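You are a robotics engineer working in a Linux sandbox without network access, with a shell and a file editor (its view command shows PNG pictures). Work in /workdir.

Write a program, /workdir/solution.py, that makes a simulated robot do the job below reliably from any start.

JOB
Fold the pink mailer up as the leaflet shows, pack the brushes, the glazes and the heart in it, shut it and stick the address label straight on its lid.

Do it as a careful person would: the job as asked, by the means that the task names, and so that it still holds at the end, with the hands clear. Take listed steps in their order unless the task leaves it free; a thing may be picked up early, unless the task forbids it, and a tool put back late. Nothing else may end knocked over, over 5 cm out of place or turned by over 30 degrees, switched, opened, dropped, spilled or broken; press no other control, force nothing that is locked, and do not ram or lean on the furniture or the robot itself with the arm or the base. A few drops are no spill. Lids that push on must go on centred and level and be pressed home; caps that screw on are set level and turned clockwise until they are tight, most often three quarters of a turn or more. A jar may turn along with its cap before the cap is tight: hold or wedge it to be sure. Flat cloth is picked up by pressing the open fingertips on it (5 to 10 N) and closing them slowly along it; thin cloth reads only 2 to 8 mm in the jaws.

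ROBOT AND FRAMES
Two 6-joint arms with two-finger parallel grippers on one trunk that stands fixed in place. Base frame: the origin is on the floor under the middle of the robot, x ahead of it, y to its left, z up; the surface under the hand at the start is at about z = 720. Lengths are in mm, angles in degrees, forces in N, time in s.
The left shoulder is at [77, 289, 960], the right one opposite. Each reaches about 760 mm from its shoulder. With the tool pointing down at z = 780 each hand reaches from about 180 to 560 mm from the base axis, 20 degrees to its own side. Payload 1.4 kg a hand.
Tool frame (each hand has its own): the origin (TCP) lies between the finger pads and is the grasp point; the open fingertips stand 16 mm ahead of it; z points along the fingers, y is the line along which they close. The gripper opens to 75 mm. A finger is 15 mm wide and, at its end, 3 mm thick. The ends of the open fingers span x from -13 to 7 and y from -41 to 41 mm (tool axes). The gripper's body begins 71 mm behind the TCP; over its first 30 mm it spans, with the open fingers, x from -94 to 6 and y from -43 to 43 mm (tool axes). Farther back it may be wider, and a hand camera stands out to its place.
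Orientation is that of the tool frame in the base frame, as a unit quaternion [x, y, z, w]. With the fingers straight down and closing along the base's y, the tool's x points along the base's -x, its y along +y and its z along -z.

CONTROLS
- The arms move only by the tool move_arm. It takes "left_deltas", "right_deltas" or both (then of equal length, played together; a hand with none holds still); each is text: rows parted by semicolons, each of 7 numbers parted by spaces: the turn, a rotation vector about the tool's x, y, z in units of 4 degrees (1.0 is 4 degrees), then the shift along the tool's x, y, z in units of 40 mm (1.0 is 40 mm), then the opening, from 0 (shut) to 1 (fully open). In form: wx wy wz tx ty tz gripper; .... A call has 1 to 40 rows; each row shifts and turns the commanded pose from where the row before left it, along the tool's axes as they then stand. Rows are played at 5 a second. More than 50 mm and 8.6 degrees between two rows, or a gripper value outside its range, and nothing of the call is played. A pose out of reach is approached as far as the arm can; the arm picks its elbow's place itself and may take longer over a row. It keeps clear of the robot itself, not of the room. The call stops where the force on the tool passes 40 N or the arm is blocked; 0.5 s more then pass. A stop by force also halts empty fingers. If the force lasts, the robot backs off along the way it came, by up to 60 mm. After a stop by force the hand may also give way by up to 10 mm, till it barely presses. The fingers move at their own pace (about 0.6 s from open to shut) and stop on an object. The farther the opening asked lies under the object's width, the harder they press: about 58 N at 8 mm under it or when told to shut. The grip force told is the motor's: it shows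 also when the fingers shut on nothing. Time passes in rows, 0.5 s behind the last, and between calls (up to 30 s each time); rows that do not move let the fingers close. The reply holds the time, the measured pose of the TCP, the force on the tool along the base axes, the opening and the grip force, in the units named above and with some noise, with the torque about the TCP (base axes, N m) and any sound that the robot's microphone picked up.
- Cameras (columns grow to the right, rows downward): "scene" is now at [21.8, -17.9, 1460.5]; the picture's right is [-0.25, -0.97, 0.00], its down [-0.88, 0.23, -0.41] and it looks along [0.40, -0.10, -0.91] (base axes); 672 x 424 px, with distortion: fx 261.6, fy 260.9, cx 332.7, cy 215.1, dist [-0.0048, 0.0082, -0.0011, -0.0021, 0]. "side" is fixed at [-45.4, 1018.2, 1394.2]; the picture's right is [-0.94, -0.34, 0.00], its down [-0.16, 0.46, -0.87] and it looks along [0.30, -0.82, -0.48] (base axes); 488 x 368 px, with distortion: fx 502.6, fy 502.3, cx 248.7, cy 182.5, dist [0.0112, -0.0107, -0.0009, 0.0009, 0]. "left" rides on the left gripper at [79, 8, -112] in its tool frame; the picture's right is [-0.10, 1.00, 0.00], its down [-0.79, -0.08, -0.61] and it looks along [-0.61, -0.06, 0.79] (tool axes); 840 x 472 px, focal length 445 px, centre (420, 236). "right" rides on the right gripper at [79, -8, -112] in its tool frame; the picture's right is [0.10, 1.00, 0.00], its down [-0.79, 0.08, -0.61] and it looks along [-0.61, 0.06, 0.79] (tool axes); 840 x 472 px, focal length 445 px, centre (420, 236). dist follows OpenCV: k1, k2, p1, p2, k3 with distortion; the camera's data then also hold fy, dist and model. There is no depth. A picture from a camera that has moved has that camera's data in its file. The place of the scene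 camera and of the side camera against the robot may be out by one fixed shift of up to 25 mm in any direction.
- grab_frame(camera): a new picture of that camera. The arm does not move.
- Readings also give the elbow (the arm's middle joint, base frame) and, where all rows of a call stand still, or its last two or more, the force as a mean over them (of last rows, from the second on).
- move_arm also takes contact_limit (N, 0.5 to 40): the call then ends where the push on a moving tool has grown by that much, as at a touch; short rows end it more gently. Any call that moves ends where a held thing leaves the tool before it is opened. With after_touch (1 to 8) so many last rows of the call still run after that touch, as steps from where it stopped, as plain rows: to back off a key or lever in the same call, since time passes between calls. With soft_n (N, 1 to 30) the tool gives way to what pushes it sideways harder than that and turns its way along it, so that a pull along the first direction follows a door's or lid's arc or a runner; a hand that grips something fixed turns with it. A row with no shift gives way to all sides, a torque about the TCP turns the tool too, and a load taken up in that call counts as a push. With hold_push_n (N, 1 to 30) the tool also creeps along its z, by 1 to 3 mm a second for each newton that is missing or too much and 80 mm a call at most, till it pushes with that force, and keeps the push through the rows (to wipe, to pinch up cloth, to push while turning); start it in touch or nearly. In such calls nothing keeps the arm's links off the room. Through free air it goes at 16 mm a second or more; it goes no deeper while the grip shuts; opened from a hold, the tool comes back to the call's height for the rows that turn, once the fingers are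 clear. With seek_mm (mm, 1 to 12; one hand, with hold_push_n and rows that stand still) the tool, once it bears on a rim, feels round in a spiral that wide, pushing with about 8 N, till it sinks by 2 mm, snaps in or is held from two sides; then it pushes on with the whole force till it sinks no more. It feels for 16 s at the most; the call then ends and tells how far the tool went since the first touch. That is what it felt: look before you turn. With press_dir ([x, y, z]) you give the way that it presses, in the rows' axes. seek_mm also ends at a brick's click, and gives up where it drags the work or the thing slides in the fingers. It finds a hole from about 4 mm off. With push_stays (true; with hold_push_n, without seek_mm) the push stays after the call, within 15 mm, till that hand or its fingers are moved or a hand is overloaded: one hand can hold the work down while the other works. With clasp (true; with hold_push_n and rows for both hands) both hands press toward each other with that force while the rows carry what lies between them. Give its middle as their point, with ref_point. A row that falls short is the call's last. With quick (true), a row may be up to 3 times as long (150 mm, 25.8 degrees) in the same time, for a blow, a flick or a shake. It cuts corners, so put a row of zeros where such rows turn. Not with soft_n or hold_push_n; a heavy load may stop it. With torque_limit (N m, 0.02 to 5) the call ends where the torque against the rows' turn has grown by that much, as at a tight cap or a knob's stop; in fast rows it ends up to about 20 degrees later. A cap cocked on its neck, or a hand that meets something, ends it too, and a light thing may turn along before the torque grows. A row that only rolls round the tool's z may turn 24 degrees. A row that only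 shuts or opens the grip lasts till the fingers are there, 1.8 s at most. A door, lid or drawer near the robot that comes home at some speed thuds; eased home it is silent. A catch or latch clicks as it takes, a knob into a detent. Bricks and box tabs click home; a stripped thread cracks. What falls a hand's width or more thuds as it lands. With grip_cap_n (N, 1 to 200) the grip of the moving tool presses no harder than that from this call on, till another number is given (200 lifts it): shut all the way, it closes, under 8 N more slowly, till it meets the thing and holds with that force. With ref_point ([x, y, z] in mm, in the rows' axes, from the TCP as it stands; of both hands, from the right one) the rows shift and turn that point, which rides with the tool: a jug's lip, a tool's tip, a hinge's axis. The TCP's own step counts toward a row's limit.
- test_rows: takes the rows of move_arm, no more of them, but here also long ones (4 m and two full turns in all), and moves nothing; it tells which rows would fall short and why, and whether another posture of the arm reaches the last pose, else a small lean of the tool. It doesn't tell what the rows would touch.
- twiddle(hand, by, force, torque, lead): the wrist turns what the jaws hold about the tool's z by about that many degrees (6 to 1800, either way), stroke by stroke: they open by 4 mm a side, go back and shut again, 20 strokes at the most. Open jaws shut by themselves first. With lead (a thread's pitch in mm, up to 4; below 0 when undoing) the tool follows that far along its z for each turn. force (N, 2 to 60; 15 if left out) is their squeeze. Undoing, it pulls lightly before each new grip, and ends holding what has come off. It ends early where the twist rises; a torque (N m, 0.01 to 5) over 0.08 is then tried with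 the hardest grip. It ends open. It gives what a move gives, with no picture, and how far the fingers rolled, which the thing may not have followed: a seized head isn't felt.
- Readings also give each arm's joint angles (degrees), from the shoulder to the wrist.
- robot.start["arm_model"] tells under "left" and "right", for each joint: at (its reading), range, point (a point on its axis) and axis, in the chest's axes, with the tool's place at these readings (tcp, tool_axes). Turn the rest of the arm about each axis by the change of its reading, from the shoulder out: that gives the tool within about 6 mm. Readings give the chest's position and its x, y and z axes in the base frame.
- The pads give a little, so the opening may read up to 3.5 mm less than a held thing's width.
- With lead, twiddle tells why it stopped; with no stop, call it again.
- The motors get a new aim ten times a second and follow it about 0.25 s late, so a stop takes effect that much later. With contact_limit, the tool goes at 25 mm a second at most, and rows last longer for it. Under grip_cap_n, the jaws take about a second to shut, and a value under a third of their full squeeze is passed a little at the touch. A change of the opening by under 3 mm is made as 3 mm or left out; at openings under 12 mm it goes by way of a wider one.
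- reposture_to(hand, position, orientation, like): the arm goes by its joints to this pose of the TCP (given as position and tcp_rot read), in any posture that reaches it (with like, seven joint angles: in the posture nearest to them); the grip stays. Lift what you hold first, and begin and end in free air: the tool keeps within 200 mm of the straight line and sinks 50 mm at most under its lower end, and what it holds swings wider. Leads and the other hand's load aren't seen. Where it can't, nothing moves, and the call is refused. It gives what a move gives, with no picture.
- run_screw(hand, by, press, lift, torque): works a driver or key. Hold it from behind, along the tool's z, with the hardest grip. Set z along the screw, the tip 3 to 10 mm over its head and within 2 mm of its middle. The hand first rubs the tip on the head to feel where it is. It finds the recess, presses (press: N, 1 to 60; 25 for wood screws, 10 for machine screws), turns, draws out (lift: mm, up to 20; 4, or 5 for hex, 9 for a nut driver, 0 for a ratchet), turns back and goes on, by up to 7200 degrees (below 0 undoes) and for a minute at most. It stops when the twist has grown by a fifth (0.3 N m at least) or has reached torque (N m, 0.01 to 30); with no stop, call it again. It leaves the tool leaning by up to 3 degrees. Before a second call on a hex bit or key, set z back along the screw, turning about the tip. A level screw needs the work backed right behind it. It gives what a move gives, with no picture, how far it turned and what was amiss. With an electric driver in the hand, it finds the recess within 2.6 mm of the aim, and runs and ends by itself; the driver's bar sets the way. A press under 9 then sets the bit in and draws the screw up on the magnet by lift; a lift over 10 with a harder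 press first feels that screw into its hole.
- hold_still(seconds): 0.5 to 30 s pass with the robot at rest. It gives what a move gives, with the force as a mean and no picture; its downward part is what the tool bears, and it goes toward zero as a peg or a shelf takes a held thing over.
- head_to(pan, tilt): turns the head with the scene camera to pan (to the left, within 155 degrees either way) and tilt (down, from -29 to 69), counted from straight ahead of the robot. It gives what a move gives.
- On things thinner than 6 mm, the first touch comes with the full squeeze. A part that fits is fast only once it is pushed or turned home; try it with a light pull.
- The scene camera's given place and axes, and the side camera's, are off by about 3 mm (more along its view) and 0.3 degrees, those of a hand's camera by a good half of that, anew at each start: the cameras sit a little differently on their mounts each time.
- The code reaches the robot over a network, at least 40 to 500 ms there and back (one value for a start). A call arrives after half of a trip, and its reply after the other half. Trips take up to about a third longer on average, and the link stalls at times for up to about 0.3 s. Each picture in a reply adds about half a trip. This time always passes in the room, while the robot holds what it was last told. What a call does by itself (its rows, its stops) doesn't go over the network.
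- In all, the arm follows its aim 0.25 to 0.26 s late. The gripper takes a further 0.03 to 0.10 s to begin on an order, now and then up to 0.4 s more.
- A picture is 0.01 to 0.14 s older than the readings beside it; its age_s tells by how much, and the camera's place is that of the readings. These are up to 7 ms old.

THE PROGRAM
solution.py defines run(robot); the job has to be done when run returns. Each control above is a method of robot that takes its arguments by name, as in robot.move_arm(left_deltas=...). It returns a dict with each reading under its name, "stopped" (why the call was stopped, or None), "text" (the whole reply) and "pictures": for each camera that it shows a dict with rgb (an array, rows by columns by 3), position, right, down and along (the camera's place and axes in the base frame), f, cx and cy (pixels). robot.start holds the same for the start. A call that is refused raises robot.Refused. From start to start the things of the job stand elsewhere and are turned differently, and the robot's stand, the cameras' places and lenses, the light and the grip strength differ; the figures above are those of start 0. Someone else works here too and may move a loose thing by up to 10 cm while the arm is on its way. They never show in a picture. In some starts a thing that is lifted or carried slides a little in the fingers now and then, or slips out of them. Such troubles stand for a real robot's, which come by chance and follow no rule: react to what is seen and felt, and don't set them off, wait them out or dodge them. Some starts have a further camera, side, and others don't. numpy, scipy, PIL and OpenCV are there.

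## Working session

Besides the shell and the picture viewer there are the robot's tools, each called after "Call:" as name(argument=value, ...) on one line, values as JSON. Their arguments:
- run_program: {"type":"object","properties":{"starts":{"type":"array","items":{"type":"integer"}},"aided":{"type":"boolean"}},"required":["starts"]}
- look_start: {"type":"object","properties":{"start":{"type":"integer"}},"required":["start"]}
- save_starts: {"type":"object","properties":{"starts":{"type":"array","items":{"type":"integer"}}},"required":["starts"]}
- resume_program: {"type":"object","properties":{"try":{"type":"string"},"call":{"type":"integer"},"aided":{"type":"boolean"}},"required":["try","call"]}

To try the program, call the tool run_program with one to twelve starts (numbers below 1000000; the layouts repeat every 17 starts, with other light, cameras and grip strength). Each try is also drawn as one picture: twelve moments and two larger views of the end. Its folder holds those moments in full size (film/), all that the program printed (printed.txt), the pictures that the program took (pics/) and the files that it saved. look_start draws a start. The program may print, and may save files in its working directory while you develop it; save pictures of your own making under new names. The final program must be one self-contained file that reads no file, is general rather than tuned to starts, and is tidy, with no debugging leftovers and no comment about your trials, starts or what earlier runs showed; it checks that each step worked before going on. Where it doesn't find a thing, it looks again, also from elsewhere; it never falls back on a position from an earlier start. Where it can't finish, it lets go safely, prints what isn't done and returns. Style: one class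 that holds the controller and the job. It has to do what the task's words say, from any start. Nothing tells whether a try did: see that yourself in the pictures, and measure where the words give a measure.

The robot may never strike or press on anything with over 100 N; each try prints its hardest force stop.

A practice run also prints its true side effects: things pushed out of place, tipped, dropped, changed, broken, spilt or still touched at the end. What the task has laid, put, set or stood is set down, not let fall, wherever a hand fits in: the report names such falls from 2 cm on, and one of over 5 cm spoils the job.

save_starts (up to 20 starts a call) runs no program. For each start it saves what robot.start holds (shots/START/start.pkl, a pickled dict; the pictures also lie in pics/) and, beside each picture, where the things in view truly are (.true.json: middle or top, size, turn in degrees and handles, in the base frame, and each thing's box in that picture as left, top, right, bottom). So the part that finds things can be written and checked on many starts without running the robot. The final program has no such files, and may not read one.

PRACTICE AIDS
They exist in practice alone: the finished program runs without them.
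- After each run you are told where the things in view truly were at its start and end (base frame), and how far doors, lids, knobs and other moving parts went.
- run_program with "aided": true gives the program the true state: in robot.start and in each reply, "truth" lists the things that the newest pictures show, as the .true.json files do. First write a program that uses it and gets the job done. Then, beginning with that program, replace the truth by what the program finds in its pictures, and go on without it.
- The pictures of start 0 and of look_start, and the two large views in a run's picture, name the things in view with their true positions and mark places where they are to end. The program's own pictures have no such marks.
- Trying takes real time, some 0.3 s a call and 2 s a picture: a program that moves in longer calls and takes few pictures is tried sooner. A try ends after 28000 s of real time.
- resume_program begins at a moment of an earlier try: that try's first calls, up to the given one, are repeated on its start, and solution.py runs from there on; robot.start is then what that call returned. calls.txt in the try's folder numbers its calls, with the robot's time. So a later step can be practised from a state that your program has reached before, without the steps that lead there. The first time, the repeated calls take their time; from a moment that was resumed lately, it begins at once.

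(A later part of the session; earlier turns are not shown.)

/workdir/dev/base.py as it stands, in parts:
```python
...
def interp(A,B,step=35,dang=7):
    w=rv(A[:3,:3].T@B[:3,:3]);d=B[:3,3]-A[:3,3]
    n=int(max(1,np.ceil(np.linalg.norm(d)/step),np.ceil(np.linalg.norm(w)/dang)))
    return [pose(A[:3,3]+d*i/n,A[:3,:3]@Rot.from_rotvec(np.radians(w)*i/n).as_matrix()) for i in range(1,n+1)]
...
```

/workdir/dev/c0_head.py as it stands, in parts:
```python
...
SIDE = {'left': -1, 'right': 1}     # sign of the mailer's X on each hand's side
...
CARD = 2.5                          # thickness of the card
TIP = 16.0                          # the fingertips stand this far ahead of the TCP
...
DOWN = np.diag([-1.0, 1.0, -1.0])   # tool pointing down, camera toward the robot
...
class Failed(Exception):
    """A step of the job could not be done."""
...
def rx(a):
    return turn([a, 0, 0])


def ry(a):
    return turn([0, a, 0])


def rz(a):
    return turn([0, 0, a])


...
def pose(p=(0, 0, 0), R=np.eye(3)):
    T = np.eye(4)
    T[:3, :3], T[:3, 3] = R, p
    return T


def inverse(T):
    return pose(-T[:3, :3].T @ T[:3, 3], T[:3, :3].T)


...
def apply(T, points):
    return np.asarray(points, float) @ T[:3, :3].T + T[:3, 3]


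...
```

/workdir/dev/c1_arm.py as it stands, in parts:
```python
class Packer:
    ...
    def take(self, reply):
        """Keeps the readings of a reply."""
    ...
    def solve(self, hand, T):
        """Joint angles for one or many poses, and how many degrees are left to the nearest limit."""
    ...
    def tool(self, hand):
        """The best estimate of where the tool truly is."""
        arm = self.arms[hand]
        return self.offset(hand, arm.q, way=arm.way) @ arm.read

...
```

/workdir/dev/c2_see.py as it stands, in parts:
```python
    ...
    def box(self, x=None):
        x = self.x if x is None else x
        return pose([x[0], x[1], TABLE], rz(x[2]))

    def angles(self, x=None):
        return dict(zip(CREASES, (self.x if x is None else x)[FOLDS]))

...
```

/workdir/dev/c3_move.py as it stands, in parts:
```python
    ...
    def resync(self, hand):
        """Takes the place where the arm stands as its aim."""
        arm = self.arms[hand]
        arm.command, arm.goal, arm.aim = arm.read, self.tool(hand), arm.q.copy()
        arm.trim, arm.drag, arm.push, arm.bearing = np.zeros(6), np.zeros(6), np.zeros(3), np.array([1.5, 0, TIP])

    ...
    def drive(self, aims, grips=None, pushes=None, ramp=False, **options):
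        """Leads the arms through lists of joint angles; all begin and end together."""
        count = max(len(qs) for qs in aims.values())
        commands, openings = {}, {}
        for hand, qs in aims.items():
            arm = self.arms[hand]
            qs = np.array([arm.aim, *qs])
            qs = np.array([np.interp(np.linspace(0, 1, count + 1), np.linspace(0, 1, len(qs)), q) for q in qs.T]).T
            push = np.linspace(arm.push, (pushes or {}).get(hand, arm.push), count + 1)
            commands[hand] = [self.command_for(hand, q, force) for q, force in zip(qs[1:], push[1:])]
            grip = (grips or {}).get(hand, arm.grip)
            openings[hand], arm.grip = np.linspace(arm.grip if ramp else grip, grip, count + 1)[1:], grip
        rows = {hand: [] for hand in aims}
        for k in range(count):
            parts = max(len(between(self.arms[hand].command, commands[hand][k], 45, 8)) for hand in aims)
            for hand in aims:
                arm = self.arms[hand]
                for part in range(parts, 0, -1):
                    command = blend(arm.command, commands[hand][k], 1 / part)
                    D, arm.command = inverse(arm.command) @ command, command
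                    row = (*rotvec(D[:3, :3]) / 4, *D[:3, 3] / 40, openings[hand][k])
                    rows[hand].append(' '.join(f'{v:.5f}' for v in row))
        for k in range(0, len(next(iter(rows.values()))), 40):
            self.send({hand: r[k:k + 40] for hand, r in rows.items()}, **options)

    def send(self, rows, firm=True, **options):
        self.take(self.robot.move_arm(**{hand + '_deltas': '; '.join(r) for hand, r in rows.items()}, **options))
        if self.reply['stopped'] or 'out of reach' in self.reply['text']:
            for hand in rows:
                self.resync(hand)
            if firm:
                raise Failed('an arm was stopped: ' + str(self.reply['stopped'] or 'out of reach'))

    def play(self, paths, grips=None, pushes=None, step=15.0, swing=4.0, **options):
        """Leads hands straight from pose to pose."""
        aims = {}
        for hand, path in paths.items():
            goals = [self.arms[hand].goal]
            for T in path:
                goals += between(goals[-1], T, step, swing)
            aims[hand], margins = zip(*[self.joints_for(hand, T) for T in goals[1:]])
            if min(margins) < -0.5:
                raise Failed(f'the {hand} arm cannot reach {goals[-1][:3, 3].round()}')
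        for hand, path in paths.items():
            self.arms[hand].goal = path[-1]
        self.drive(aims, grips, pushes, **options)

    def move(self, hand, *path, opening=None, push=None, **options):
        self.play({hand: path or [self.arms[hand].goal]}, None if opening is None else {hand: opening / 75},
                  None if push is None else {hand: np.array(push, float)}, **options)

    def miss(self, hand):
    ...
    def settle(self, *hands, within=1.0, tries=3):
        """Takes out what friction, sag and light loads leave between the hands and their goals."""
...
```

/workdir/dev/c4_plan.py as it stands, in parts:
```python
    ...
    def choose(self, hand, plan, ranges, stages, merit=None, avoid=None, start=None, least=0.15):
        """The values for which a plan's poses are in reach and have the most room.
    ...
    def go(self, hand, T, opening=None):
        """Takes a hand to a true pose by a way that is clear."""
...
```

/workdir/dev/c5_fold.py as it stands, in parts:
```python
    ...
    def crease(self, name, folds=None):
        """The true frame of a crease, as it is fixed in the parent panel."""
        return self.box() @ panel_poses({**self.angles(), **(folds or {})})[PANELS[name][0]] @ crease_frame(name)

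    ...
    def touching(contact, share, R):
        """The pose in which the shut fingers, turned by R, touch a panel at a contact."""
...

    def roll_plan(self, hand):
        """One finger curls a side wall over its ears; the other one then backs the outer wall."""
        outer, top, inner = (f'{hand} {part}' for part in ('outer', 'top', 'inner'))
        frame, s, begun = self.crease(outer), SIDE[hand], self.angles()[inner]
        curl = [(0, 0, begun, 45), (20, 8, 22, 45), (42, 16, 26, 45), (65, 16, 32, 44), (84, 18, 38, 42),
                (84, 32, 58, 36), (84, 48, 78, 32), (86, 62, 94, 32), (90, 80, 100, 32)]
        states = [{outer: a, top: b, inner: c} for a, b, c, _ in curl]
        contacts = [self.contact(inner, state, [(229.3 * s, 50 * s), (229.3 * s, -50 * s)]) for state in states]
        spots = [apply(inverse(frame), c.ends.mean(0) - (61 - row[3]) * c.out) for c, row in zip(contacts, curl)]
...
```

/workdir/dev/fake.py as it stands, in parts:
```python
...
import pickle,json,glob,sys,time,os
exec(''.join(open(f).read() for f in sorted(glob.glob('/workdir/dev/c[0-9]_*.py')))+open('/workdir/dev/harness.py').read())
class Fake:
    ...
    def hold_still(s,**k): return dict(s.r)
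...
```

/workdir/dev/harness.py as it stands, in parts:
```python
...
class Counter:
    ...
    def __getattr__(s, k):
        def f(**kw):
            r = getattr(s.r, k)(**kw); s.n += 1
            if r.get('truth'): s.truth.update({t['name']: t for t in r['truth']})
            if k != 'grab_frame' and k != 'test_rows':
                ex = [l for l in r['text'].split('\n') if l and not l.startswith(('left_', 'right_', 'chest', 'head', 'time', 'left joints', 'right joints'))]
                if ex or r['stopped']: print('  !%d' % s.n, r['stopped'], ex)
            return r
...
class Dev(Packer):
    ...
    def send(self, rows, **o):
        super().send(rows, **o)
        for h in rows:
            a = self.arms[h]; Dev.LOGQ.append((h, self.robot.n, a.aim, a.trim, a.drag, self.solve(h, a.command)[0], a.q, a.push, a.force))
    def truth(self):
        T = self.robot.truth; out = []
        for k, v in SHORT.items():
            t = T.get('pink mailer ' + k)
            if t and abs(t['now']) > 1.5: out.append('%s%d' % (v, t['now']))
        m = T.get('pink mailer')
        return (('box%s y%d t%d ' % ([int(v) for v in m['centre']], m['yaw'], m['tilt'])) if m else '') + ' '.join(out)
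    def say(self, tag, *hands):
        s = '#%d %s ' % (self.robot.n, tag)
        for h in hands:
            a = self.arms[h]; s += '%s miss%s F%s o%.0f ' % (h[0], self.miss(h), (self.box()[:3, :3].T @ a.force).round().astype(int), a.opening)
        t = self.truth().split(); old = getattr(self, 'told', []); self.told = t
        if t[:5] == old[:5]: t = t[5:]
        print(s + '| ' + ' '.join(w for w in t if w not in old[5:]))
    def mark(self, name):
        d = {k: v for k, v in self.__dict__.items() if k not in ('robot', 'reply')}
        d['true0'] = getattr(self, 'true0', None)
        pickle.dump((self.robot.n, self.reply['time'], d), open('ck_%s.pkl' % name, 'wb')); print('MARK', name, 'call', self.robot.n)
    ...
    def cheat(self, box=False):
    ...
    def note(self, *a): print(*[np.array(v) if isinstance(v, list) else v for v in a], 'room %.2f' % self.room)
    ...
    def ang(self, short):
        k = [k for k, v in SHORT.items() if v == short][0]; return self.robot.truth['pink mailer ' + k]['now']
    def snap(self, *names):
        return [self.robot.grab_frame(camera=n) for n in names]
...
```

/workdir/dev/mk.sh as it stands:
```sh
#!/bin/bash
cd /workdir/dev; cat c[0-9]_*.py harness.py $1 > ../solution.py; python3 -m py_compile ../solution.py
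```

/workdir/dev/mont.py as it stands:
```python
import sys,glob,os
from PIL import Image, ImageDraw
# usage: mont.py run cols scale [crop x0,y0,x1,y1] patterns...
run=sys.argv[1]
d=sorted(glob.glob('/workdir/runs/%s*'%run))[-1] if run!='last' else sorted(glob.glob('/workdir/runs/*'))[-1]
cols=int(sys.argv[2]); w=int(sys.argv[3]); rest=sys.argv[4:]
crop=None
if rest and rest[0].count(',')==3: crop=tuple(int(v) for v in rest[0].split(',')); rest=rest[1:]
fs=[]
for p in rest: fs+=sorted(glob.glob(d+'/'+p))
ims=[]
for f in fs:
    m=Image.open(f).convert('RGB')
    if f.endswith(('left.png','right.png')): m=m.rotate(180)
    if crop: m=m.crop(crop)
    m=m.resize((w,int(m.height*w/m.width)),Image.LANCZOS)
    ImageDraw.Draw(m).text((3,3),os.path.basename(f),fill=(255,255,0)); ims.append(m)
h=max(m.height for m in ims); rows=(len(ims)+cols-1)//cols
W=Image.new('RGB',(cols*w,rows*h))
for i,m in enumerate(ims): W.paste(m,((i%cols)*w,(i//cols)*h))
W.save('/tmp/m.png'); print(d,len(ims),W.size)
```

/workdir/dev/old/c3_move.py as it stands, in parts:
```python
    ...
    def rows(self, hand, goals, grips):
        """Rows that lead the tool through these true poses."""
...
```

Call:
resume_program(try="030_start8", call=247, aided=true)

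```text
start 8: the program ran to its end; ended at 569 s after 16 calls; force stops 0; side effects: kit box right back ear is still touched; kit box left side is still touched; kit box left inner is still touched; kit box left roll is still touched; picture: runs/031_start8/film.png
truly, at the start (base frame, mm): pink mailer middle [375.0, -1.0, 721.0], turned -76.0 degrees; brushes middle [533.0, 399.0, 738.0], turned -58.0 degrees; pink mailer inside top [379.0, 0.0, 723.0], turned -76.0 degrees; glazes middle [471.0, 357.0, 739.0], turned -53.0 degrees; heart middle [419.0, 298.0, 738.0], turned -62.0 degrees; address label middle [413.0, -312.0, 795.0], turned -116.0 degrees; label feeder middle [453.0, -332.0, 757.0], turned -116.0 degrees; pink mailer left inner wall middle [326.0, 192.0, 721.0], turned to 0.0 degrees (shut 90.0, open 0.0); pink mailer left wall top middle [334.0, 159.0, 721.0], turned to -0.0 degrees (shut 90.0, open 0.0); pink mailer left outer wall middle [343.0, 125.0, 721.0], turned to -0.0 degrees (shut 90.0, open 0.0); pink mailer left back ear middle [432.0, 139.0, 721.0], turned to 0.0 degrees (shut 90.0, open 0.0); pink mailer left front ear middle [259.0, 94.0, 721.0], turned to -0.0 degrees (shut 90.0, open 0.0); goods board middle [471.0, 357.0, 725.0], turned -56.0 degrees; pink mailer right inner wall middle [425.0, -194.0, 721.0], turned to 0.0 degrees (shut 90.0, open 0.0); pink mailer right front ear middle [319.0, -140.0, 721.0], turned to -0.0 degrees (shut 90.0, open 0.0); pink mailer left lid wing middle [523.0, 151.0, 721.0], turned to 0.0 degrees (shut 90.0, open 0.0)
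truly, at the end (base frame, mm): pink mailer middle [395.0, -19.0, 722.0], turned -104.0 degrees; brushes middle [533.0, 399.0, 738.0], turned -58.0 degrees; pink mailer inside top [399.0, -20.0, 724.0], turned -104.0 degrees; glazes middle [471.0, 357.0, 739.0], turned -53.0 degrees; heart middle [419.0, 298.0, 738.0], turned -62.0 degrees; address label middle [413.0, -312.0, 795.0], turned -116.0 degrees; pink mailer left outer wall middle [419.0, 76.0, 753.0], turned to 90.4 degrees (shut 90.0, open 0.0); pink mailer left inner wall middle [418.0, 70.0, 757.0], turned to 118.9 degrees (shut 90.0, open 0.0); pink mailer right back ear middle [406.0, -121.0, 756.0], turned to 87.8 degrees (shut 90.0, open 0.0); pink mailer left front ear middle [383.0, 82.0, 755.0], turned to 89.9 degrees (shut 90.0, open 0.0); pink mailer left back ear middle [454.0, 64.0, 755.0], turned to 89.9 degrees (shut 90.0, open 0.0); pink mailer left wall top middle [418.0, 73.0, 786.0], turned to 60.8 degrees (shut 90.0, open 0.0); pink mailer right outer wall middle [362.0, -145.0, 724.0], turned to 0.2 degrees (shut 90.0, open 0.0); pink mailer right front ear middle [334.0, -106.0, 757.0], turned to 80.8 degrees (shut 90.0, open 0.0); pink mailer right wall top middle [354.0, -179.0, 724.0], turned to -0.6 degrees (shut 90.0, open 0.0); pink mailer right lid wing middle [438.0, -144.0, 844.0], turned to 0.8 degrees (shut 90.0, open 0.0)
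truly, parts that move: pink mailer left inner wall turns from 90 (shut) to 0 (open) degrees: 0 at the start, 0 to 124.6 on the way, 118.9 at the end; pink mailer left wall top turns from 90 (shut) to 0 (open) degrees: -0 at the start, -0.1 to 60.8 on the way, 60.8 at the end; pink mailer left outer wall turns from 90 (shut) to 0 (open) degrees: -0 at the start, -0 to 91.9 on the way, 90.4 at the end; pink mailer left back ear turns from 90 (shut) to 0 (open) degrees: 0 at the start, 0 to 104.4 on the way, 89.9 at the end; pink mailer left front ear turns from 90 (shut) to 0 (open) degrees: -0 at the start, -0 to 97.6 on the way, 89.9 at the end; pink mailer right inner wall turns from 90 (shut) to 0 (open) degrees: 0 at the start, 0 to 15.2 on the way, 15.2 at the end; pink mailer right front ear turns from 90 (shut) to 0 (open) degrees: -0 at the start, -0 to 80.8 on the way, 80.8 at the end; pink mailer left lid wing turns from 90 (shut) to 0 (open) degrees: 0 at the start, 0 to 0 on the way, 0 at the end
[[-0.8 -0.   0.6]
 [-0.   1.  -0. ]
 [-0.6 -0.  -0.8]]
#248 a l miss[ 2.3 -3.1  7.9] F[-2 -4  7] o21 | box[387, -20, 722] y-101 t0 rbe90 lt37
    ff 11.6 [  6.9 -12.3  43.9] 89.7 37.7 114.7
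#249 sq l miss[ 5.  -2.2  8.2] F[ 0 -5 10] o11 | lo90 lt45 li124
    ff 47.3 [ 7.8 -8.4 44.2] 90.4 45.2 124.6
#250 wait l miss[ 4.4 -2.1  8.1] F[-1 -3  6] o10 | box[388, -21, 722] y-101 t0 lbe89 lt49
    ff 40.9 [ 7.9 -7.9 44.1] 90.4 49.0 124.3
#251 13 l miss[4.1 0.8 8.9] F[-1 -2  5] o14 | box[389, -18, 722] y-102 t0 lbe90 rbe89 lt42 li123
    ff 9.5 [10.8 -7.6 44.9] 90.4 42.0 123.3
#252 z25 l miss[ 3.8  3.9 14.3] F[-2 -8 12] o14 | box[394, -20, 722] y-104 t0 rbe87 lt48 li122
    ff 7.7 [22.  -7.3 39.3] 90.4 48.5 122.7
  !253 stopped in row 2 (left hand): the held thing left the tool; the commanded pose is now the measured one ['stopped in row 2 (left hand): the held thing left the tool; the commanded pose is now the measured one']
#253 z15 l miss[0. 0. 0.] F[1 0 0] o12 | box[395, -19, 722] y-105 t0 lbe89 lt51
    ff 7.4 [25.2 -6.7 36.5] 90.4 51.9 122.0
#254 z8 l miss[ 4.7 10.6 17.2] F[-3 -2 11] o12 | lfe90 lbe90 lt56 li120
    ff 6.7 [28.7 -8.2 25.2] 90.4 56.3 120.9
#255 z2 l miss[ 4.7 13.1 17.1] F[-3 -2  8] o12 | lt57
    ff 5.7 [31.2 -8.2 19. ] 90.4 57.7 120.4
#256 z-4 l miss[ 5.3 14.6 16.4] F[-3 -1  8] o12 | lt58
    ff 5.5 [32.7 -8.8 12.3] 90.4 58.9 120.2
#259 push l miss[ 6.3 10.3 11.9] F[-1  0 20] o12 | lt60 li119
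    ff 3.5 [28.4 -9.8  7.9] 90.4 60.0 119.2
#260 0 l miss[ 5.4 10.5 11.6] F[-3  0 18] o9 | lfe89 lbe89
    ff 51.9 [28.5 -8.8  7.5] 90.4 60.6 119.1
#261 wait l miss[ 5.6 10.3 11.6] F[-1 -1 19] o9 | box[395, -19, 722] y-104 t0 li118
    ff 52.5 [28.3 -9.1  7.5] 90.4 60.7 118.9
MARK deep call 263
```

```bash
cd /workdir && python3 dev/mont.py last 2 760 'pics/*left.png' 2>&1 | tail -1
```

```text
/workdir/runs/031_start8 2 (1520, 427)
```

View /tmp/m.png

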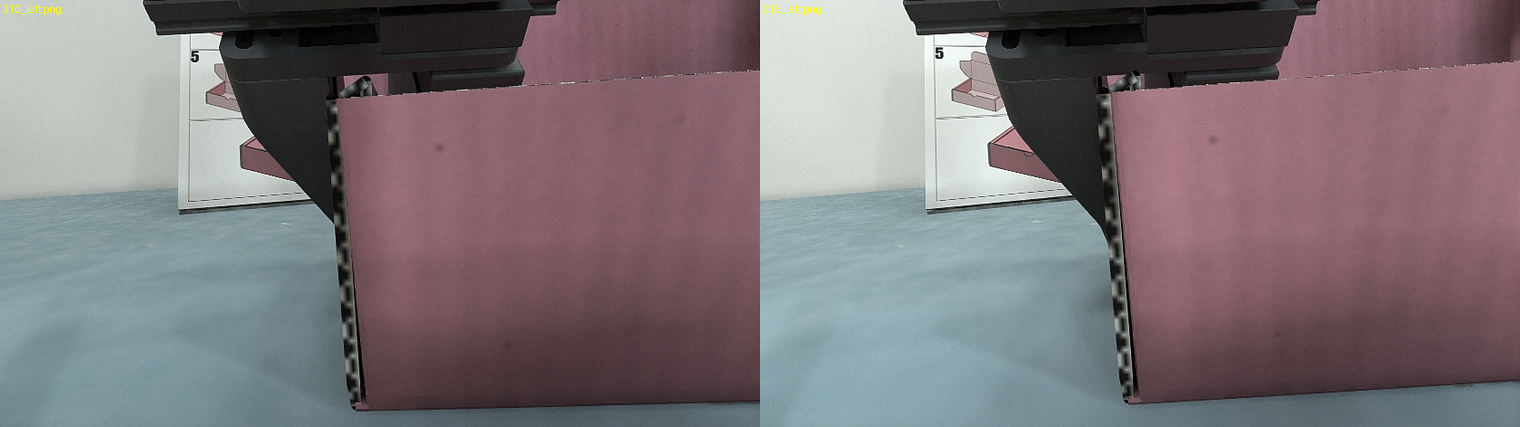

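```bash
cd /workdir && cat > dev/e20.py <<'EOF'
CK='/workdir/runs/031_start8/ck_deep.pkl'
def experiment(j):
    hand='left'
    fr0=j.crease('left outer'); L=inverse(fr0)@j.last
    j.move(hand, opening=14, push=[0,0,0], firm=False); j.resync(hand); j.snap('scene'); j.cheat(True); print(j.truth())
    fr=j.crease('left outer')
    def at(x,y,z,lean):
        R=ry(-(lean-21))@L[:3,:3]; return fr@pose([x,y,z],R)@pose([-1.5,0,-TIP])
    def s(t):
        j.say(t,hand); T=inverse(fr)@j.tool(hand); print('    ff',j.reply['left_finger_force'],apply(T,[1.5,0,TIP]), 'lean %.0f'%np.degrees(np.arcsin(T[0,2])), j.ang('lo'),j.ang('lt'),j.ang('li'))
    s('0'); x=apply(inverse(fr)@j.tool(hand),[1.5,0,TIP])[0]
    for lean in (38,43,48,53):
        j.move(hand, at(x,-3.5,7,lean), step=3, swing=2, push=[0,0,-10], firm=False); s('lean%d'%lean)
    j.snap('scene','left','side') if 'side' in j.robot.start.get('pictures',{}) else j.snap('scene','left')
    j.move(hand, push=[0,0,-22], firm=False); s('push')
    j.move(hand, opening=0, firm=False); s('0')
    j.take(j.robot.hold_still(seconds=1)); s('wait')
    j.snap('scene','left'); j.mark('deep2')
EOF
bash dev/mk.sh e20.py
```

```text
(no output)
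```

Call:
resume_program(try="031_start8", call=263, aided=true)

```text
start 8: the program ran to its end; ended at 582 s after 13 calls; force stops 1, the hardest at 43 N; side effects: kit box right back ear is still touched; kit box left side is still touched; kit box left inner is still touched; kit box left roll is still touched; picture: runs/032_start8/film.png
truly, at the start (base frame, mm): pink mailer middle [375.0, -1.0, 721.0], turned -76.0 degrees; brushes middle [533.0, 399.0, 738.0], turned -58.0 degrees; pink mailer inside top [379.0, 0.0, 723.0], turned -76.0 degrees; glazes middle [471.0, 357.0, 739.0], turned -53.0 degrees; heart middle [419.0, 298.0, 738.0], turned -62.0 degrees; address label middle [413.0, -312.0, 795.0], turned -116.0 degrees; label feeder middle [453.0, -332.0, 757.0], turned -116.0 degrees; pink mailer left inner wall middle [326.0, 192.0, 721.0], turned to 0.0 degrees (shut 90.0, open 0.0); pink mailer left wall top middle [334.0, 159.0, 721.0], turned to -0.0 degrees (shut 90.0, open 0.0); pink mailer left outer wall middle [343.0, 125.0, 721.0], turned to -0.0 degrees (shut 90.0, open 0.0); pink mailer left back ear middle [432.0, 139.0, 721.0], turned to 0.0 degrees (shut 90.0, open 0.0); pink mailer left front ear middle [259.0, 94.0, 721.0], turned to -0.0 degrees (shut 90.0, open 0.0); goods board middle [471.0, 357.0, 725.0], turned -56.0 degrees; pink mailer right inner wall middle [425.0, -194.0, 721.0], turned to 0.0 degrees (shut 90.0, open 0.0); pink mailer right front ear middle [319.0, -140.0, 721.0], turned to -0.0 degrees (shut 90.0, open 0.0); pink mailer left lid wing middle [523.0, 151.0, 721.0], turned to 0.0 degrees (shut 90.0, open 0.0)
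truly, at the end (base frame, mm): pink mailer middle [401.0, -17.0, 732.0], turned -101.0 degrees; brushes middle [533.0, 399.0, 738.0], turned -58.0 degrees; pink mailer inside top [405.0, -18.0, 734.0], turned -101.0 degrees; glazes middle [471.0, 357.0, 739.0], turned -53.0 degrees; heart middle [419.0, 298.0, 738.0], turned -62.0 degrees; address label middle [413.0, -312.0, 795.0], turned -116.0 degrees; pink mailer left outer wall middle [415.0, 80.0, 763.0], turned to 89.9 degrees (shut 90.0, open 0.0); pink mailer left inner wall middle [413.0, 74.0, 765.0], turned to 110.2 degrees (shut 90.0, open 0.0); pink mailer right back ear middle [413.0, -116.0, 772.0], turned to 91.6 degrees (shut 90.0, open 0.0); pink mailer left front ear middle [378.0, 84.0, 758.0], turned to 89.6 degrees (shut 90.0, open 0.0); pink mailer left wall top middle [408.0, 78.0, 795.0], turned to 69.9 degrees (shut 90.0, open 0.0); pink mailer right front ear middle [340.0, -107.0, 759.0], turned to 80.8 degrees (shut 90.0, open 0.0); pink mailer right outer wall middle [376.0, -145.0, 733.0], turned to 0.5 degrees (shut 90.0, open 0.0); pink mailer right wall top middle [369.0, -179.0, 733.0], turned to -0.6 degrees (shut 90.0, open 0.0); pink mailer right lid wing middle [432.0, -135.0, 864.0], turned to 0.8 degrees (shut 90.0, open 0.0); pink mailer back wall middle [457.0, -28.0, 774.0], turned to 82.5 degrees (shut 90.0, open 0.0)
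truly, parts that move: pink mailer left inner wall turns from 90 (shut) to 0 (open) degrees: 0 at the start, 0 to 124.6 on the way, 110.2 at the end; pink mailer left wall top turns from 90 (shut) to 0 (open) degrees: -0 at the start, -0 to 70.9 on the way, 69.9 at the end; pink mailer left outer wall turns from 90 (shut) to 0 (open) degrees: -0 at the start, -0 to 90.4 on the way, 89.9 at the end; pink mailer left back ear turns from 90 (shut) to 0 (open) degrees: 0 at the start, 0 to 0 on the way, 0 at the end; pink mailer left front ear turns from 90 (shut) to 0 (open) degrees: -0 at the start, -0 to 90.3 on the way, 89.6 at the end; pink mailer right inner wall turns from 90 (shut) to 0 (open) degrees: 0 at the start, 0 to 0 on the way, 0 at the end; pink mailer right front ear turns from 90 (shut) to 0 (open) degrees: -0 at the start, -0 to 80.8 on the way, 80.8 at the end; pink mailer left lid wing turns from 90 (shut) to 0 (open) degrees: 0 at the start, 0 to 0 on the way, 0 at the end
box[395, -19, 722] y-104 t0 B83 lfe90 rfe80 rbe87 lo90 lt62 li116
#265 0 l miss[0. 0. 0.] F[-1 -2  9] o12 | B83 lfe90 lt62 li116
    ff 1.8 [ 4.  -6.  10.2] lean 41 90.4 62.6 116.1
#266 lean38 l miss[ 2.  -3.4 -2.2] F[ 1 -3 22] o12 | box[394, -19, 722] y-105 t0 lfe89 lo89 lt64 li112
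    ff 0.8 [ 0.6 -5.6  4.8] lean 38 89.9 64.9 112.3
#267 lean43 l miss[ 1.8 -2.7 -0.2] F[ 0  0 25] o14 | box[395, -19, 723] y-104 t1 B82 rbe88 lt70 li104
    ff 8.5 [ 1.3 -5.3  6.8] lean 42 89.5 70.7 104.2
#268 lean48 l miss[-0.7 -5.5  0.6] F[ 4  0 33] o14 | box[398, -18, 727] y-103 t6 rbe89
    ff 7.6 [-1.5 -2.8  7.7] lean 47 89.5 70.9 104.1
#269 lean53 l miss[-1.7 -5.   6.8] F[ 1 -7 39] o14 | box[400, -17, 731] y-102 t10 rbe91 ro2
    ff 7.1 [-1.  -1.8 13.8] lean 52 89.5 70.9 104.2
  !272 stopped in row 3 (left hand): the force on the tool passed its limit at 43 N (the readings are from after the stop); the commanded pose is now the measured one ['stops so far: 1, the hardest at 43 N', 'stopped in row 3 (left hand): the force on the tool passed its limit at 43 N (the readings are from after the stop); the commanded pose is now the measured one']
#272 push l miss[0. 0. 0.] F[0 1 5] o13 | box[401, -16, 732] y-101 t10 li105
    ff 5.2 [ 5.9 -2.3 25.4] lean 55 89.6 70.1 105.3
  !273 None ['stops so far: 1, the hardest at 43 N']
#273 0 l miss[ 0.6  0.1 -0. ] F[-1 -2  8] o8 | box[401, -17, 732] y-101 t10 lt69 li110
    ff 52.0 [ 6.  -2.8 25.4] lean 55 89.9 69.7 110.3
  !274 None ['stops so far: 1, the hardest at 43 N']
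#274 wait l miss[ 0.6  0.2 -0. ] F[-2 -1  9] o8 | 
    ff 52.1 [ 6.1 -2.8 25.4] lean 55 89.9 69.8 110.2
MARK deep2 call 276
```

```bash
cd /workdir
python3 - <<'EOF'
p='/workdir/dev/c3_move.py'; s=open(p).read()
s=s.replace('''        for k in range(0, len(next(iter(rows.values()))), 40):
            self.send({hand: r[k:k + 40] for hand, r in rows.items()}, **options)
''','''        return all(self.send({hand: r[k:k + 40] for hand, r in rows.items()}, **options)
                   for k in range(0, len(next(iter(rows.values()))), 40))
''')
s=s.replace('''            if firm:
                raise Failed('an arm was stopped: ' + str(self.reply['stopped'] or 'out of reach'))
''','''            if firm:
                raise Failed('an arm was stopped: ' + str(self.reply['stopped'] or 'out of reach'))
            return False
        return True
''')
s=s.replace('''        self.drive(aims, grips, pushes, **options)

    def move(self, hand, *path, opening=None, push=None, **options):
        self.play({hand: path or [self.arms[hand].goal]}, None if opening is None else {hand: opening / 75},
                  None if push is None else {hand: np.array(push, float)}, **options)
''','''        return self.drive(aims, grips, pushes, **options)

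    def move(self, hand, *path, opening=None, push=None, **options):
        """Moves one hand. Where card that springs out of the jaws cuts the move short, it is taken up again."""
        arm = self.arms[hand]
        path, push = path or [arm.goal], np.array(arm.push if push is None else push, float)
        for _ in range(4):
            if self.play({hand: path}, None if opening is None else {hand: opening / 75}, {hand: push}, **options):
                return True
            if 'left the tool' not in self.reply['text']:
                break
            path = path[-1:]
        return False
''')
open(p,'w').write(s)
p='/workdir/dev/harness.py'; s=open(p).read()
s=s.replace('''        super().send(rows, **o)
        for h in rows:
            a = self.arms[h]; Dev.LOGQ.append((h, self.robot.n, a.aim, a.trim, a.drag, self.solve(h, a.command)[0], a.q, a.push, a.force))
''','''        return super().send(rows, **o)
''')
s=s.replace("if ex or r['stopped']: print('  !%d' % s.n, r['stopped'], ex)","ex = [l[:75] for l in ex if not l.startswith('stops so far')]\n                if ex: print('  !%d' % s.n, ex)")
open(p,'w').write(s)
EOF
cat > dev/e21.py <<'EOF'
CK='/workdir/runs/030_start8/ck_k7.pkl'
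def experiment(j):
    hand='left'; j.snap('scene'); j.cheat(True)
    fr=j.crease('left outer'); L=inverse(fr)@j.last
    def at(x,y,z,lean):
        R=ry(-lean)@np.diag([-1.,1,-1]); return fr@pose([x,y,z],R)@pose([-1.5,0,-TIP])
    def s(t):
        j.say(t,hand); T=inverse(fr)@j.tool(hand); print('    ff',j.reply['left_finger_force'],apply(T,[1.5,0,TIP]), 'lean %.0f'%np.degrees(np.arcsin(T[0,2])), j.ang('lo'),j.ang('lt'),j.ang('li'))
    s('0')
    j.move(hand, at(-8,-3.5,42,24), opening=0, ramp=True, push=[0,0,0], step=2, firm=False); s('sq')
    j.take(j.robot.hold_still(seconds=1)); s('wait')
    j.move(hand, opening=20, firm=False); s('20')
    j.move(hand, at(15,-3.5,46,40), at(30,-3.5,46,47), step=4, firm=False); s('back')
    j.move(hand, opening=0, firm=False); j.take(j.robot.hold_still(seconds=.5)); s('sq')
    j.move(hand, opening=15, firm=False); s('15')
    for z in (30,18,10):
        j.move(hand, at(32,-3.5,z,47), step=3, firm=False); s('z%d'%z)
    j.mark('over')
    j.move(hand, push=[0,0,-12], firm=False); s('push')
    j.snap('scene','left')
    j.move(hand, opening=0, grip_cap_n=10, firm=False); j.take(j.robot.hold_still(seconds=1)); s('cap10')
    j.move(hand, push=[0,0,-22], firm=False); s('push')
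    j.move(hand, opening=0, grip_cap_n=200, firm=False); j.take(j.robot.hold_still(seconds=1)); s('full')
    j.snap('scene','left'); j.mark('deep')
EOF
bash dev/mk.sh e21.py
```

```text
(no output)
```

Call:
resume_program(try="030_start8", call=247, aided=true)

```text
start 8: the program ran to its end; ended at 579 s after 21 calls; force stops 0; side effects: kit box right back ear is still touched; kit box left side is still touched; kit box left inner is still touched; kit box left roll is still touched; picture: runs/033_start8/film.png
truly, at the start (base frame, mm): pink mailer middle [375.0, -1.0, 721.0], turned -76.0 degrees; brushes middle [533.0, 399.0, 738.0], turned -58.0 degrees; pink mailer inside top [379.0, 0.0, 723.0], turned -76.0 degrees; glazes middle [471.0, 357.0, 739.0], turned -53.0 degrees; heart middle [419.0, 298.0, 738.0], turned -62.0 degrees; address label middle [413.0, -312.0, 795.0], turned -116.0 degrees; label feeder middle [453.0, -332.0, 757.0], turned -116.0 degrees; pink mailer left inner wall middle [326.0, 192.0, 721.0], turned to 0.0 degrees (shut 90.0, open 0.0); pink mailer left wall top middle [334.0, 159.0, 721.0], turned to -0.0 degrees (shut 90.0, open 0.0); pink mailer left outer wall middle [343.0, 125.0, 721.0], turned to -0.0 degrees (shut 90.0, open 0.0); pink mailer left back ear middle [432.0, 139.0, 721.0], turned to 0.0 degrees (shut 90.0, open 0.0); pink mailer left front ear middle [259.0, 94.0, 721.0], turned to -0.0 degrees (shut 90.0, open 0.0); goods board middle [471.0, 357.0, 725.0], turned -56.0 degrees; pink mailer right inner wall middle [425.0, -194.0, 721.0], turned to 0.0 degrees (shut 90.0, open 0.0); pink mailer right front ear middle [319.0, -140.0, 721.0], turned to -0.0 degrees (shut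 90.0, open 0.0); pink mailer left lid wing middle [523.0, 151.0, 721.0], turned to 0.0 degrees (shut 90.0, open 0.0)
truly, at the end (base frame, mm): pink mailer middle [394.0, -20.0, 722.0], turned -104.0 degrees; brushes middle [533.0, 399.0, 738.0], turned -58.0 degrees; pink mailer inside top [398.0, -21.0, 723.0], turned -104.0 degrees; glazes middle [471.0, 357.0, 739.0], turned -53.0 degrees; heart middle [419.0, 298.0, 738.0], turned -62.0 degrees; address label middle [413.0, -312.0, 795.0], turned -116.0 degrees; pink mailer left outer wall middle [417.0, 75.0, 753.0], turned to 90.4 degrees (shut 90.0, open 0.0); pink mailer left inner wall middle [416.0, 69.0, 757.0], turned to 118.2 degrees (shut 90.0, open 0.0); pink mailer right back ear middle [406.0, -122.0, 755.0], turned to 88.4 degrees (shut 90.0, open 0.0); pink mailer left wall top middle [416.0, 72.0, 786.0], turned to 61.5 degrees (shut 90.0, open 0.0); pink mailer left front ear middle [380.0, 81.0, 755.0], turned to 89.9 degrees (shut 90.0, open 0.0); pink mailer left back ear middle [452.0, 63.0, 755.0], turned to 89.9 degrees (shut 90.0, open 0.0); pink mailer right front ear middle [334.0, -108.0, 755.0], turned to 80.8 degrees (shut 90.0, open 0.0); pink mailer right outer wall middle [363.0, -147.0, 722.0], turned to 0.2 degrees (shut 90.0, open 0.0); pink mailer right wall top middle [354.0, -180.0, 722.0], turned to -0.6 degrees (shut 90.0, open 0.0); pink mailer right lid wing middle [439.0, -145.0, 842.0], turned to 0.8 degrees (shut 90.0, open 0.0)
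truly, parts that move: pink mailer left inner wall turns from 90 (shut) to 0 (open) degrees: 0 at the start, 0 to 124.4 on the way, 118.2 at the end; pink mailer left wall top turns from 90 (shut) to 0 (open) degrees: -0 at the start, -0 to 61.5 on the way, 61.5 at the end; pink mailer left outer wall turns from 90 (shut) to 0 (open) degrees: -0 at the start, -0 to 90.5 on the way, 90.4 at the end; pink mailer left back ear turns from 90 (shut) to 0 (open) degrees: 0 at the start, 0 to 89.9 on the way, 89.9 at the end; pink mailer left front ear turns from 90 (shut) to 0 (open) degrees: -0 at the start, -0 to 90.1 on the way, 89.9 at the end; pink mailer right inner wall turns from 90 (shut) to 0 (open) degrees: 0 at the start, 0 to 0 on the way, 0 at the end; pink mailer right front ear turns from 90 (shut) to 0 (open) degrees: -0 at the start, -0 to 80.8 on the way, 80.8 at the end; pink mailer left lid wing turns from 90 (shut) to 0 (open) degrees: 0 at the start, 0 to 0 on the way, 0 at the end
#248 0 l miss[0. 0. 0.] F[1 0 0] o21 | 
    ff 12.1 [-9.8 -9.  45.2] lean 21 89.5 35.0 114.2
#249 sq l miss[ 1.9 -1.9  1.1] F[-1 -1  0] o12 | box[379, -17, 722] y-97 t1 lo90 lt45 li124
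    ff 45.6 [-9.9 -5.4 43.1] lean 23 90.4 45.8 124.2
#250 wait l miss[ 1.3 -1.5  1. ] F[-1 -1  0] o10 | lt48
    ff 39.7 [-9.5 -4.8 43. ] lean 23 90.4 48.9 124.2
#251 20 l miss[3.1 0.6 1.8] F[-1 -1  2] o20 | box[380, -15, 722] y-98 t0 rbe92 lo89 lt35 li118
    ff 1.5 [-7.4 -6.6 43.8] lean 24 89.8 35.8 118.5
#252 back l miss[-3.1 -7.  -4.3] F[-1 -2  4] o20 | box[393, -12, 722] y-105 t0 F80 rbe85 lo90 lt37 li122
    ff 3.5 [23.  -0.3 41.7] lean 46 90.3 37.4 122.7
#254 sq l miss[-0.3 -7.4 -4.6] F[-2 -2  3] o9 | box[394, -20, 723] y-103 t1 lfe90 rbe88 lt54 li123
    ff 34.1 [22.6 -3.1 41.4] lean 46 90.5 54.2 123.3
#255 15 l miss[-0.9 -5.7 -3.9] F[-1 -2  2] o14 | box[395, -18, 723] y-104 t1 lfe89 rbe87 lt47 li122
    ff 5.9 [24.3 -2.5 42.1] lean 46 90.4 47.7 122.3
#256 z30 l miss[-1.6 -2.6  5.3] F[-2 -5  8] o14 | box[394, -18, 722] y-105 t0 B83 lt53 li121
    ff 4.8 [29.4 -1.9 35.3] lean 47 90.4 53.0 121.2
#257 z18 l miss[-1.   2.6  9.4] F[-3 -6  8] o14 | lfe90 lt55 li120
    ff 5.1 [34.7 -2.5 27.3] lean 48 90.4 55.4 120.9
#258 z10 l miss[-0.8  5.9 11.7] F[-3 -5  9] o14 | lt57
    ff 6.6 [38.  -2.7 21.6] lean 49 90.4 57.6 120.5
MARK over call 258
#259 push l miss[0.8 0.4 4.2] F[-3 -4 21] o14 | lt58 li119
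    ff 4.5 [32.4 -4.3 14.2] lean 47 90.4 58.5 119.8
#263 cap10 l miss[-0.2  0.5  4. ] F[-3 -3 18] o12 | lt60
    ff 6.5 [32.5 -3.2 14. ] lean 47 90.4 60.5 119.1
#264 push l miss[-2.6 -6.5 -4.7] F[-2  0 28] o12 | lt61 li118
    ff 6.8 [25.5 -0.9  5.4] lean 45 90.4 61.2 118.5
#266 full l miss[ 0.7 -8.7 -5.1] F[-4 -2 29] o9 | box[394, -20, 722] y-104 t0 lfe89 rbe88
    ff 52.2 [23.3 -4.1  4.9] lean 45 90.4 61.5 118.2
MARK deep call 268
```

```bash
cd /workdir && python3 dev/mont.py last 2 760 'pics/*left.png' 'film/*end*' 2>&1 | tail -1; ls runs/033_start8/film | tail -5
```

```text
/workdir/runs/033_start8 2 (1520, 427)
07_579s.png
08_579s.png
09_579s.png
10_579s.png
11_579s.png
```

View /tmp/m.png

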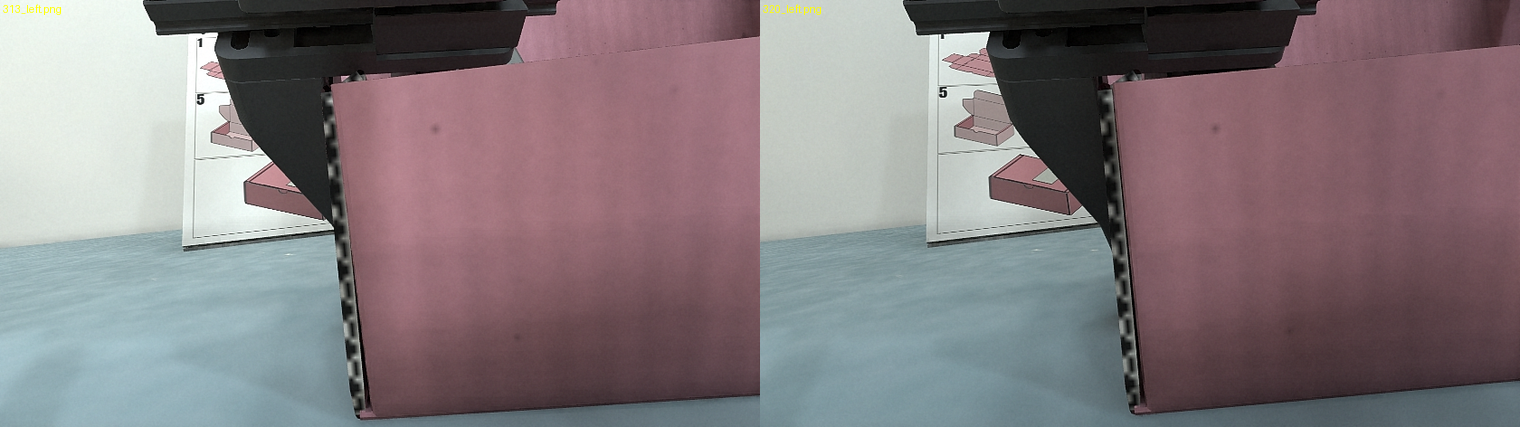

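```bash
cd /workdir
python3 - <<'EOF'
p='/workdir/dev/c5_fold.py'; s=open(p).read()
s=s[:s.index('    def roll_plan(self, hand):')]+'''    def astride(self, hand, along, height, lean):
        """The pose with one finger on each side of a rolled side wall, leaning toward the front."""
        s = SIDE[hand]
        R = ry(s * lean) @ DOWN @ rz(180 * (s > 0))
        return self.crease(hand + ' outer') @ pose([-s * along, -3.5, height], R) @ pose([-1.5, 0, -TIP])

    def roll_plan(self, hand):
        """One finger curls a side wall over its ears; the other one then backs the outer wall."""
        outer, top, inner = (f'{hand} {part}' for part in ('outer', 'top', 'inner'))
        frame, s, begun = self.crease(outer), SIDE[hand], self.angles()[inner]
        curl = [(0, 0, begun, 45), (20, 8, 22, 45), (42, 16, 26, 45), (65, 16, 32, 44), (84, 18, 38, 42),
                (84, 28, 62, 36), (86, 32, 90, 32), (89, 35, 114, 30), (90, 55, 123, 28)]
        states = [{outer: a, top: b, inner: c} for a, b, c, _ in curl]
        contacts = [self.contact(inner, state, [(229.3 * s, 50 * s), (229.3 * s, -50 * s)]) for state in states]
        spots = [apply(inverse(frame), c.ends.mean(0) - (61 - row[3]) * c.out) for c, row in zip(contacts, curl)]

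        def layout(first_along, lean, last_lean, roll, most):
            for k, (_, y, z) in enumerate(spots):
                wall = CARD / 2 + 38 / np.tan(np.radians(max(curl[k][0], 1)))
                tilt = [roll, (2 * roll + most) / 3, (roll + 2 * most) / 3, most, most][k] if k < 5 else min(
                    most, np.degrees(np.arctan2(max(z - 42, 0), wall - y)))
                gap = (0, 0, 40, 70)[k] if k < 4 else min(75, (wall - y) / np.cos(np.radians(tilt)))
                R = rx(-tilt) @ ry(s * np.interp(k, (0, 5), (lean, last_lean))) @ DOWN @ rz(180 * (s > 0))
                along = -s * np.interp(k, (0, 4), (first_along, 26))
                tip = pose([along, y, z], R) @ pose([-1.5, 0, -TIP])
                if k < 3:
                    tip = inverse(frame) @ self.touching(contacts[k], 0.5 + along / 100, frame[:3, :3] @ R)[0]
                yield frame @ pose(rx(-tilt)[:, 1] * gap / 2) @ tip, gap

        def plan(*values):
            poses = [T for T, _ in layout(*values)]
            near = pose(8 * contacts[0].out) @ poses[0]
            return [near @ pose([0, 0, -35]), near, *poses]

        own = [outer, top, inner, hand + ' front ear', hand + ' back ear']
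        stages = [dict(opening=gap, touch='card', folds=state, ignore=own) for state, gap in zip(
            [states[0]] * 2 + states, (0, 0, 0, 0, 40, 70, 66, 52, 38, 25, 10))]
        ranges = [(-10, 20, 30), (-30, 10, 45), (15, 38, 48), (15, 45, 52), (50, 58, 62)]
        values = self.choose(hand, plan, ranges, stages)
        self.note('roll', hand, values)
        return plan(*values), [gap for _, gap in layout(*values)], contacts

    def roll(self, hand):
        path, gaps, contacts = self.roll_plan(hand)
        self.go(hand, path[0], 0)
        self.move(hand, path[1], step=6)
        self.settle(hand, tries=1)
        for k, (T, gap, contact) in enumerate(zip(path[2:], gaps, contacts)):
            push = contact.way * (0.5, 1, 1, 0.5, 0.3, 1, 1.5, 1, 0)[k] - contact.out * (2, 1, 0, 0, 0, 0, 0, 0, 0)[k]
            self.move(hand, T, opening=gap * (k < 8), ramp=True, push=push, step=7, firm=False)
            self.say('roll %d' % k, hand)
        self.take(self.robot.hold_still(seconds=0.5))
        self.say('squeezed', hand)

    def seat(self, hand):
        """Slides down over a rolled wall and presses its ridge flat with the body of the hand."""
        self.move(hand, opening=15, firm=False)
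        self.move(hand, self.astride(hand, 28, 12, 48), push=[0, 0, -7], step=4, swing=2, firm=False)
        self.say('deep', hand)
        self.move(hand, push=[0, 0, -16], firm=False)
        self.say('pressed', hand)
'''
open(p,'w').write(s)
EOF
cat > dev/e22.py <<'EOF'
CK='/workdir/runs/029_start8/ck_back90.pkl'
def experiment(j):
    hand='left'; j.WHY=0.6
    def s(t):
        j.say(t,hand); j.cheat(True); T=inverse(j.crease('left outer'))@j.tool(hand); print('    ff',j.reply['left_finger_force'],apply(T,[1.5,0,TIP]), 'lean %.0f'%np.degrees(np.arcsin(T[0,2])), j.ang('lo'),j.ang('lt'),j.ang('li'))
    j.roll(hand); s('sq'); j.mark('sq')
    j.seat(hand); s('seat'); j.snap('scene','left')
    j.move(hand, opening=0, grip_cap_n=10, firm=False); j.take(j.robot.hold_still(seconds=1)); s('cap10')
    j.move(hand, push=[0,0,-25], firm=False); s('push')
    j.move(hand, opening=0, grip_cap_n=200, firm=False); j.take(j.robot.hold_still(seconds=1)); s('full')
    j.snap('scene','left'); j.mark('deep'); print(j.truth())
EOF
bash dev/mk.sh e22.py
```

```text
(no output)
```

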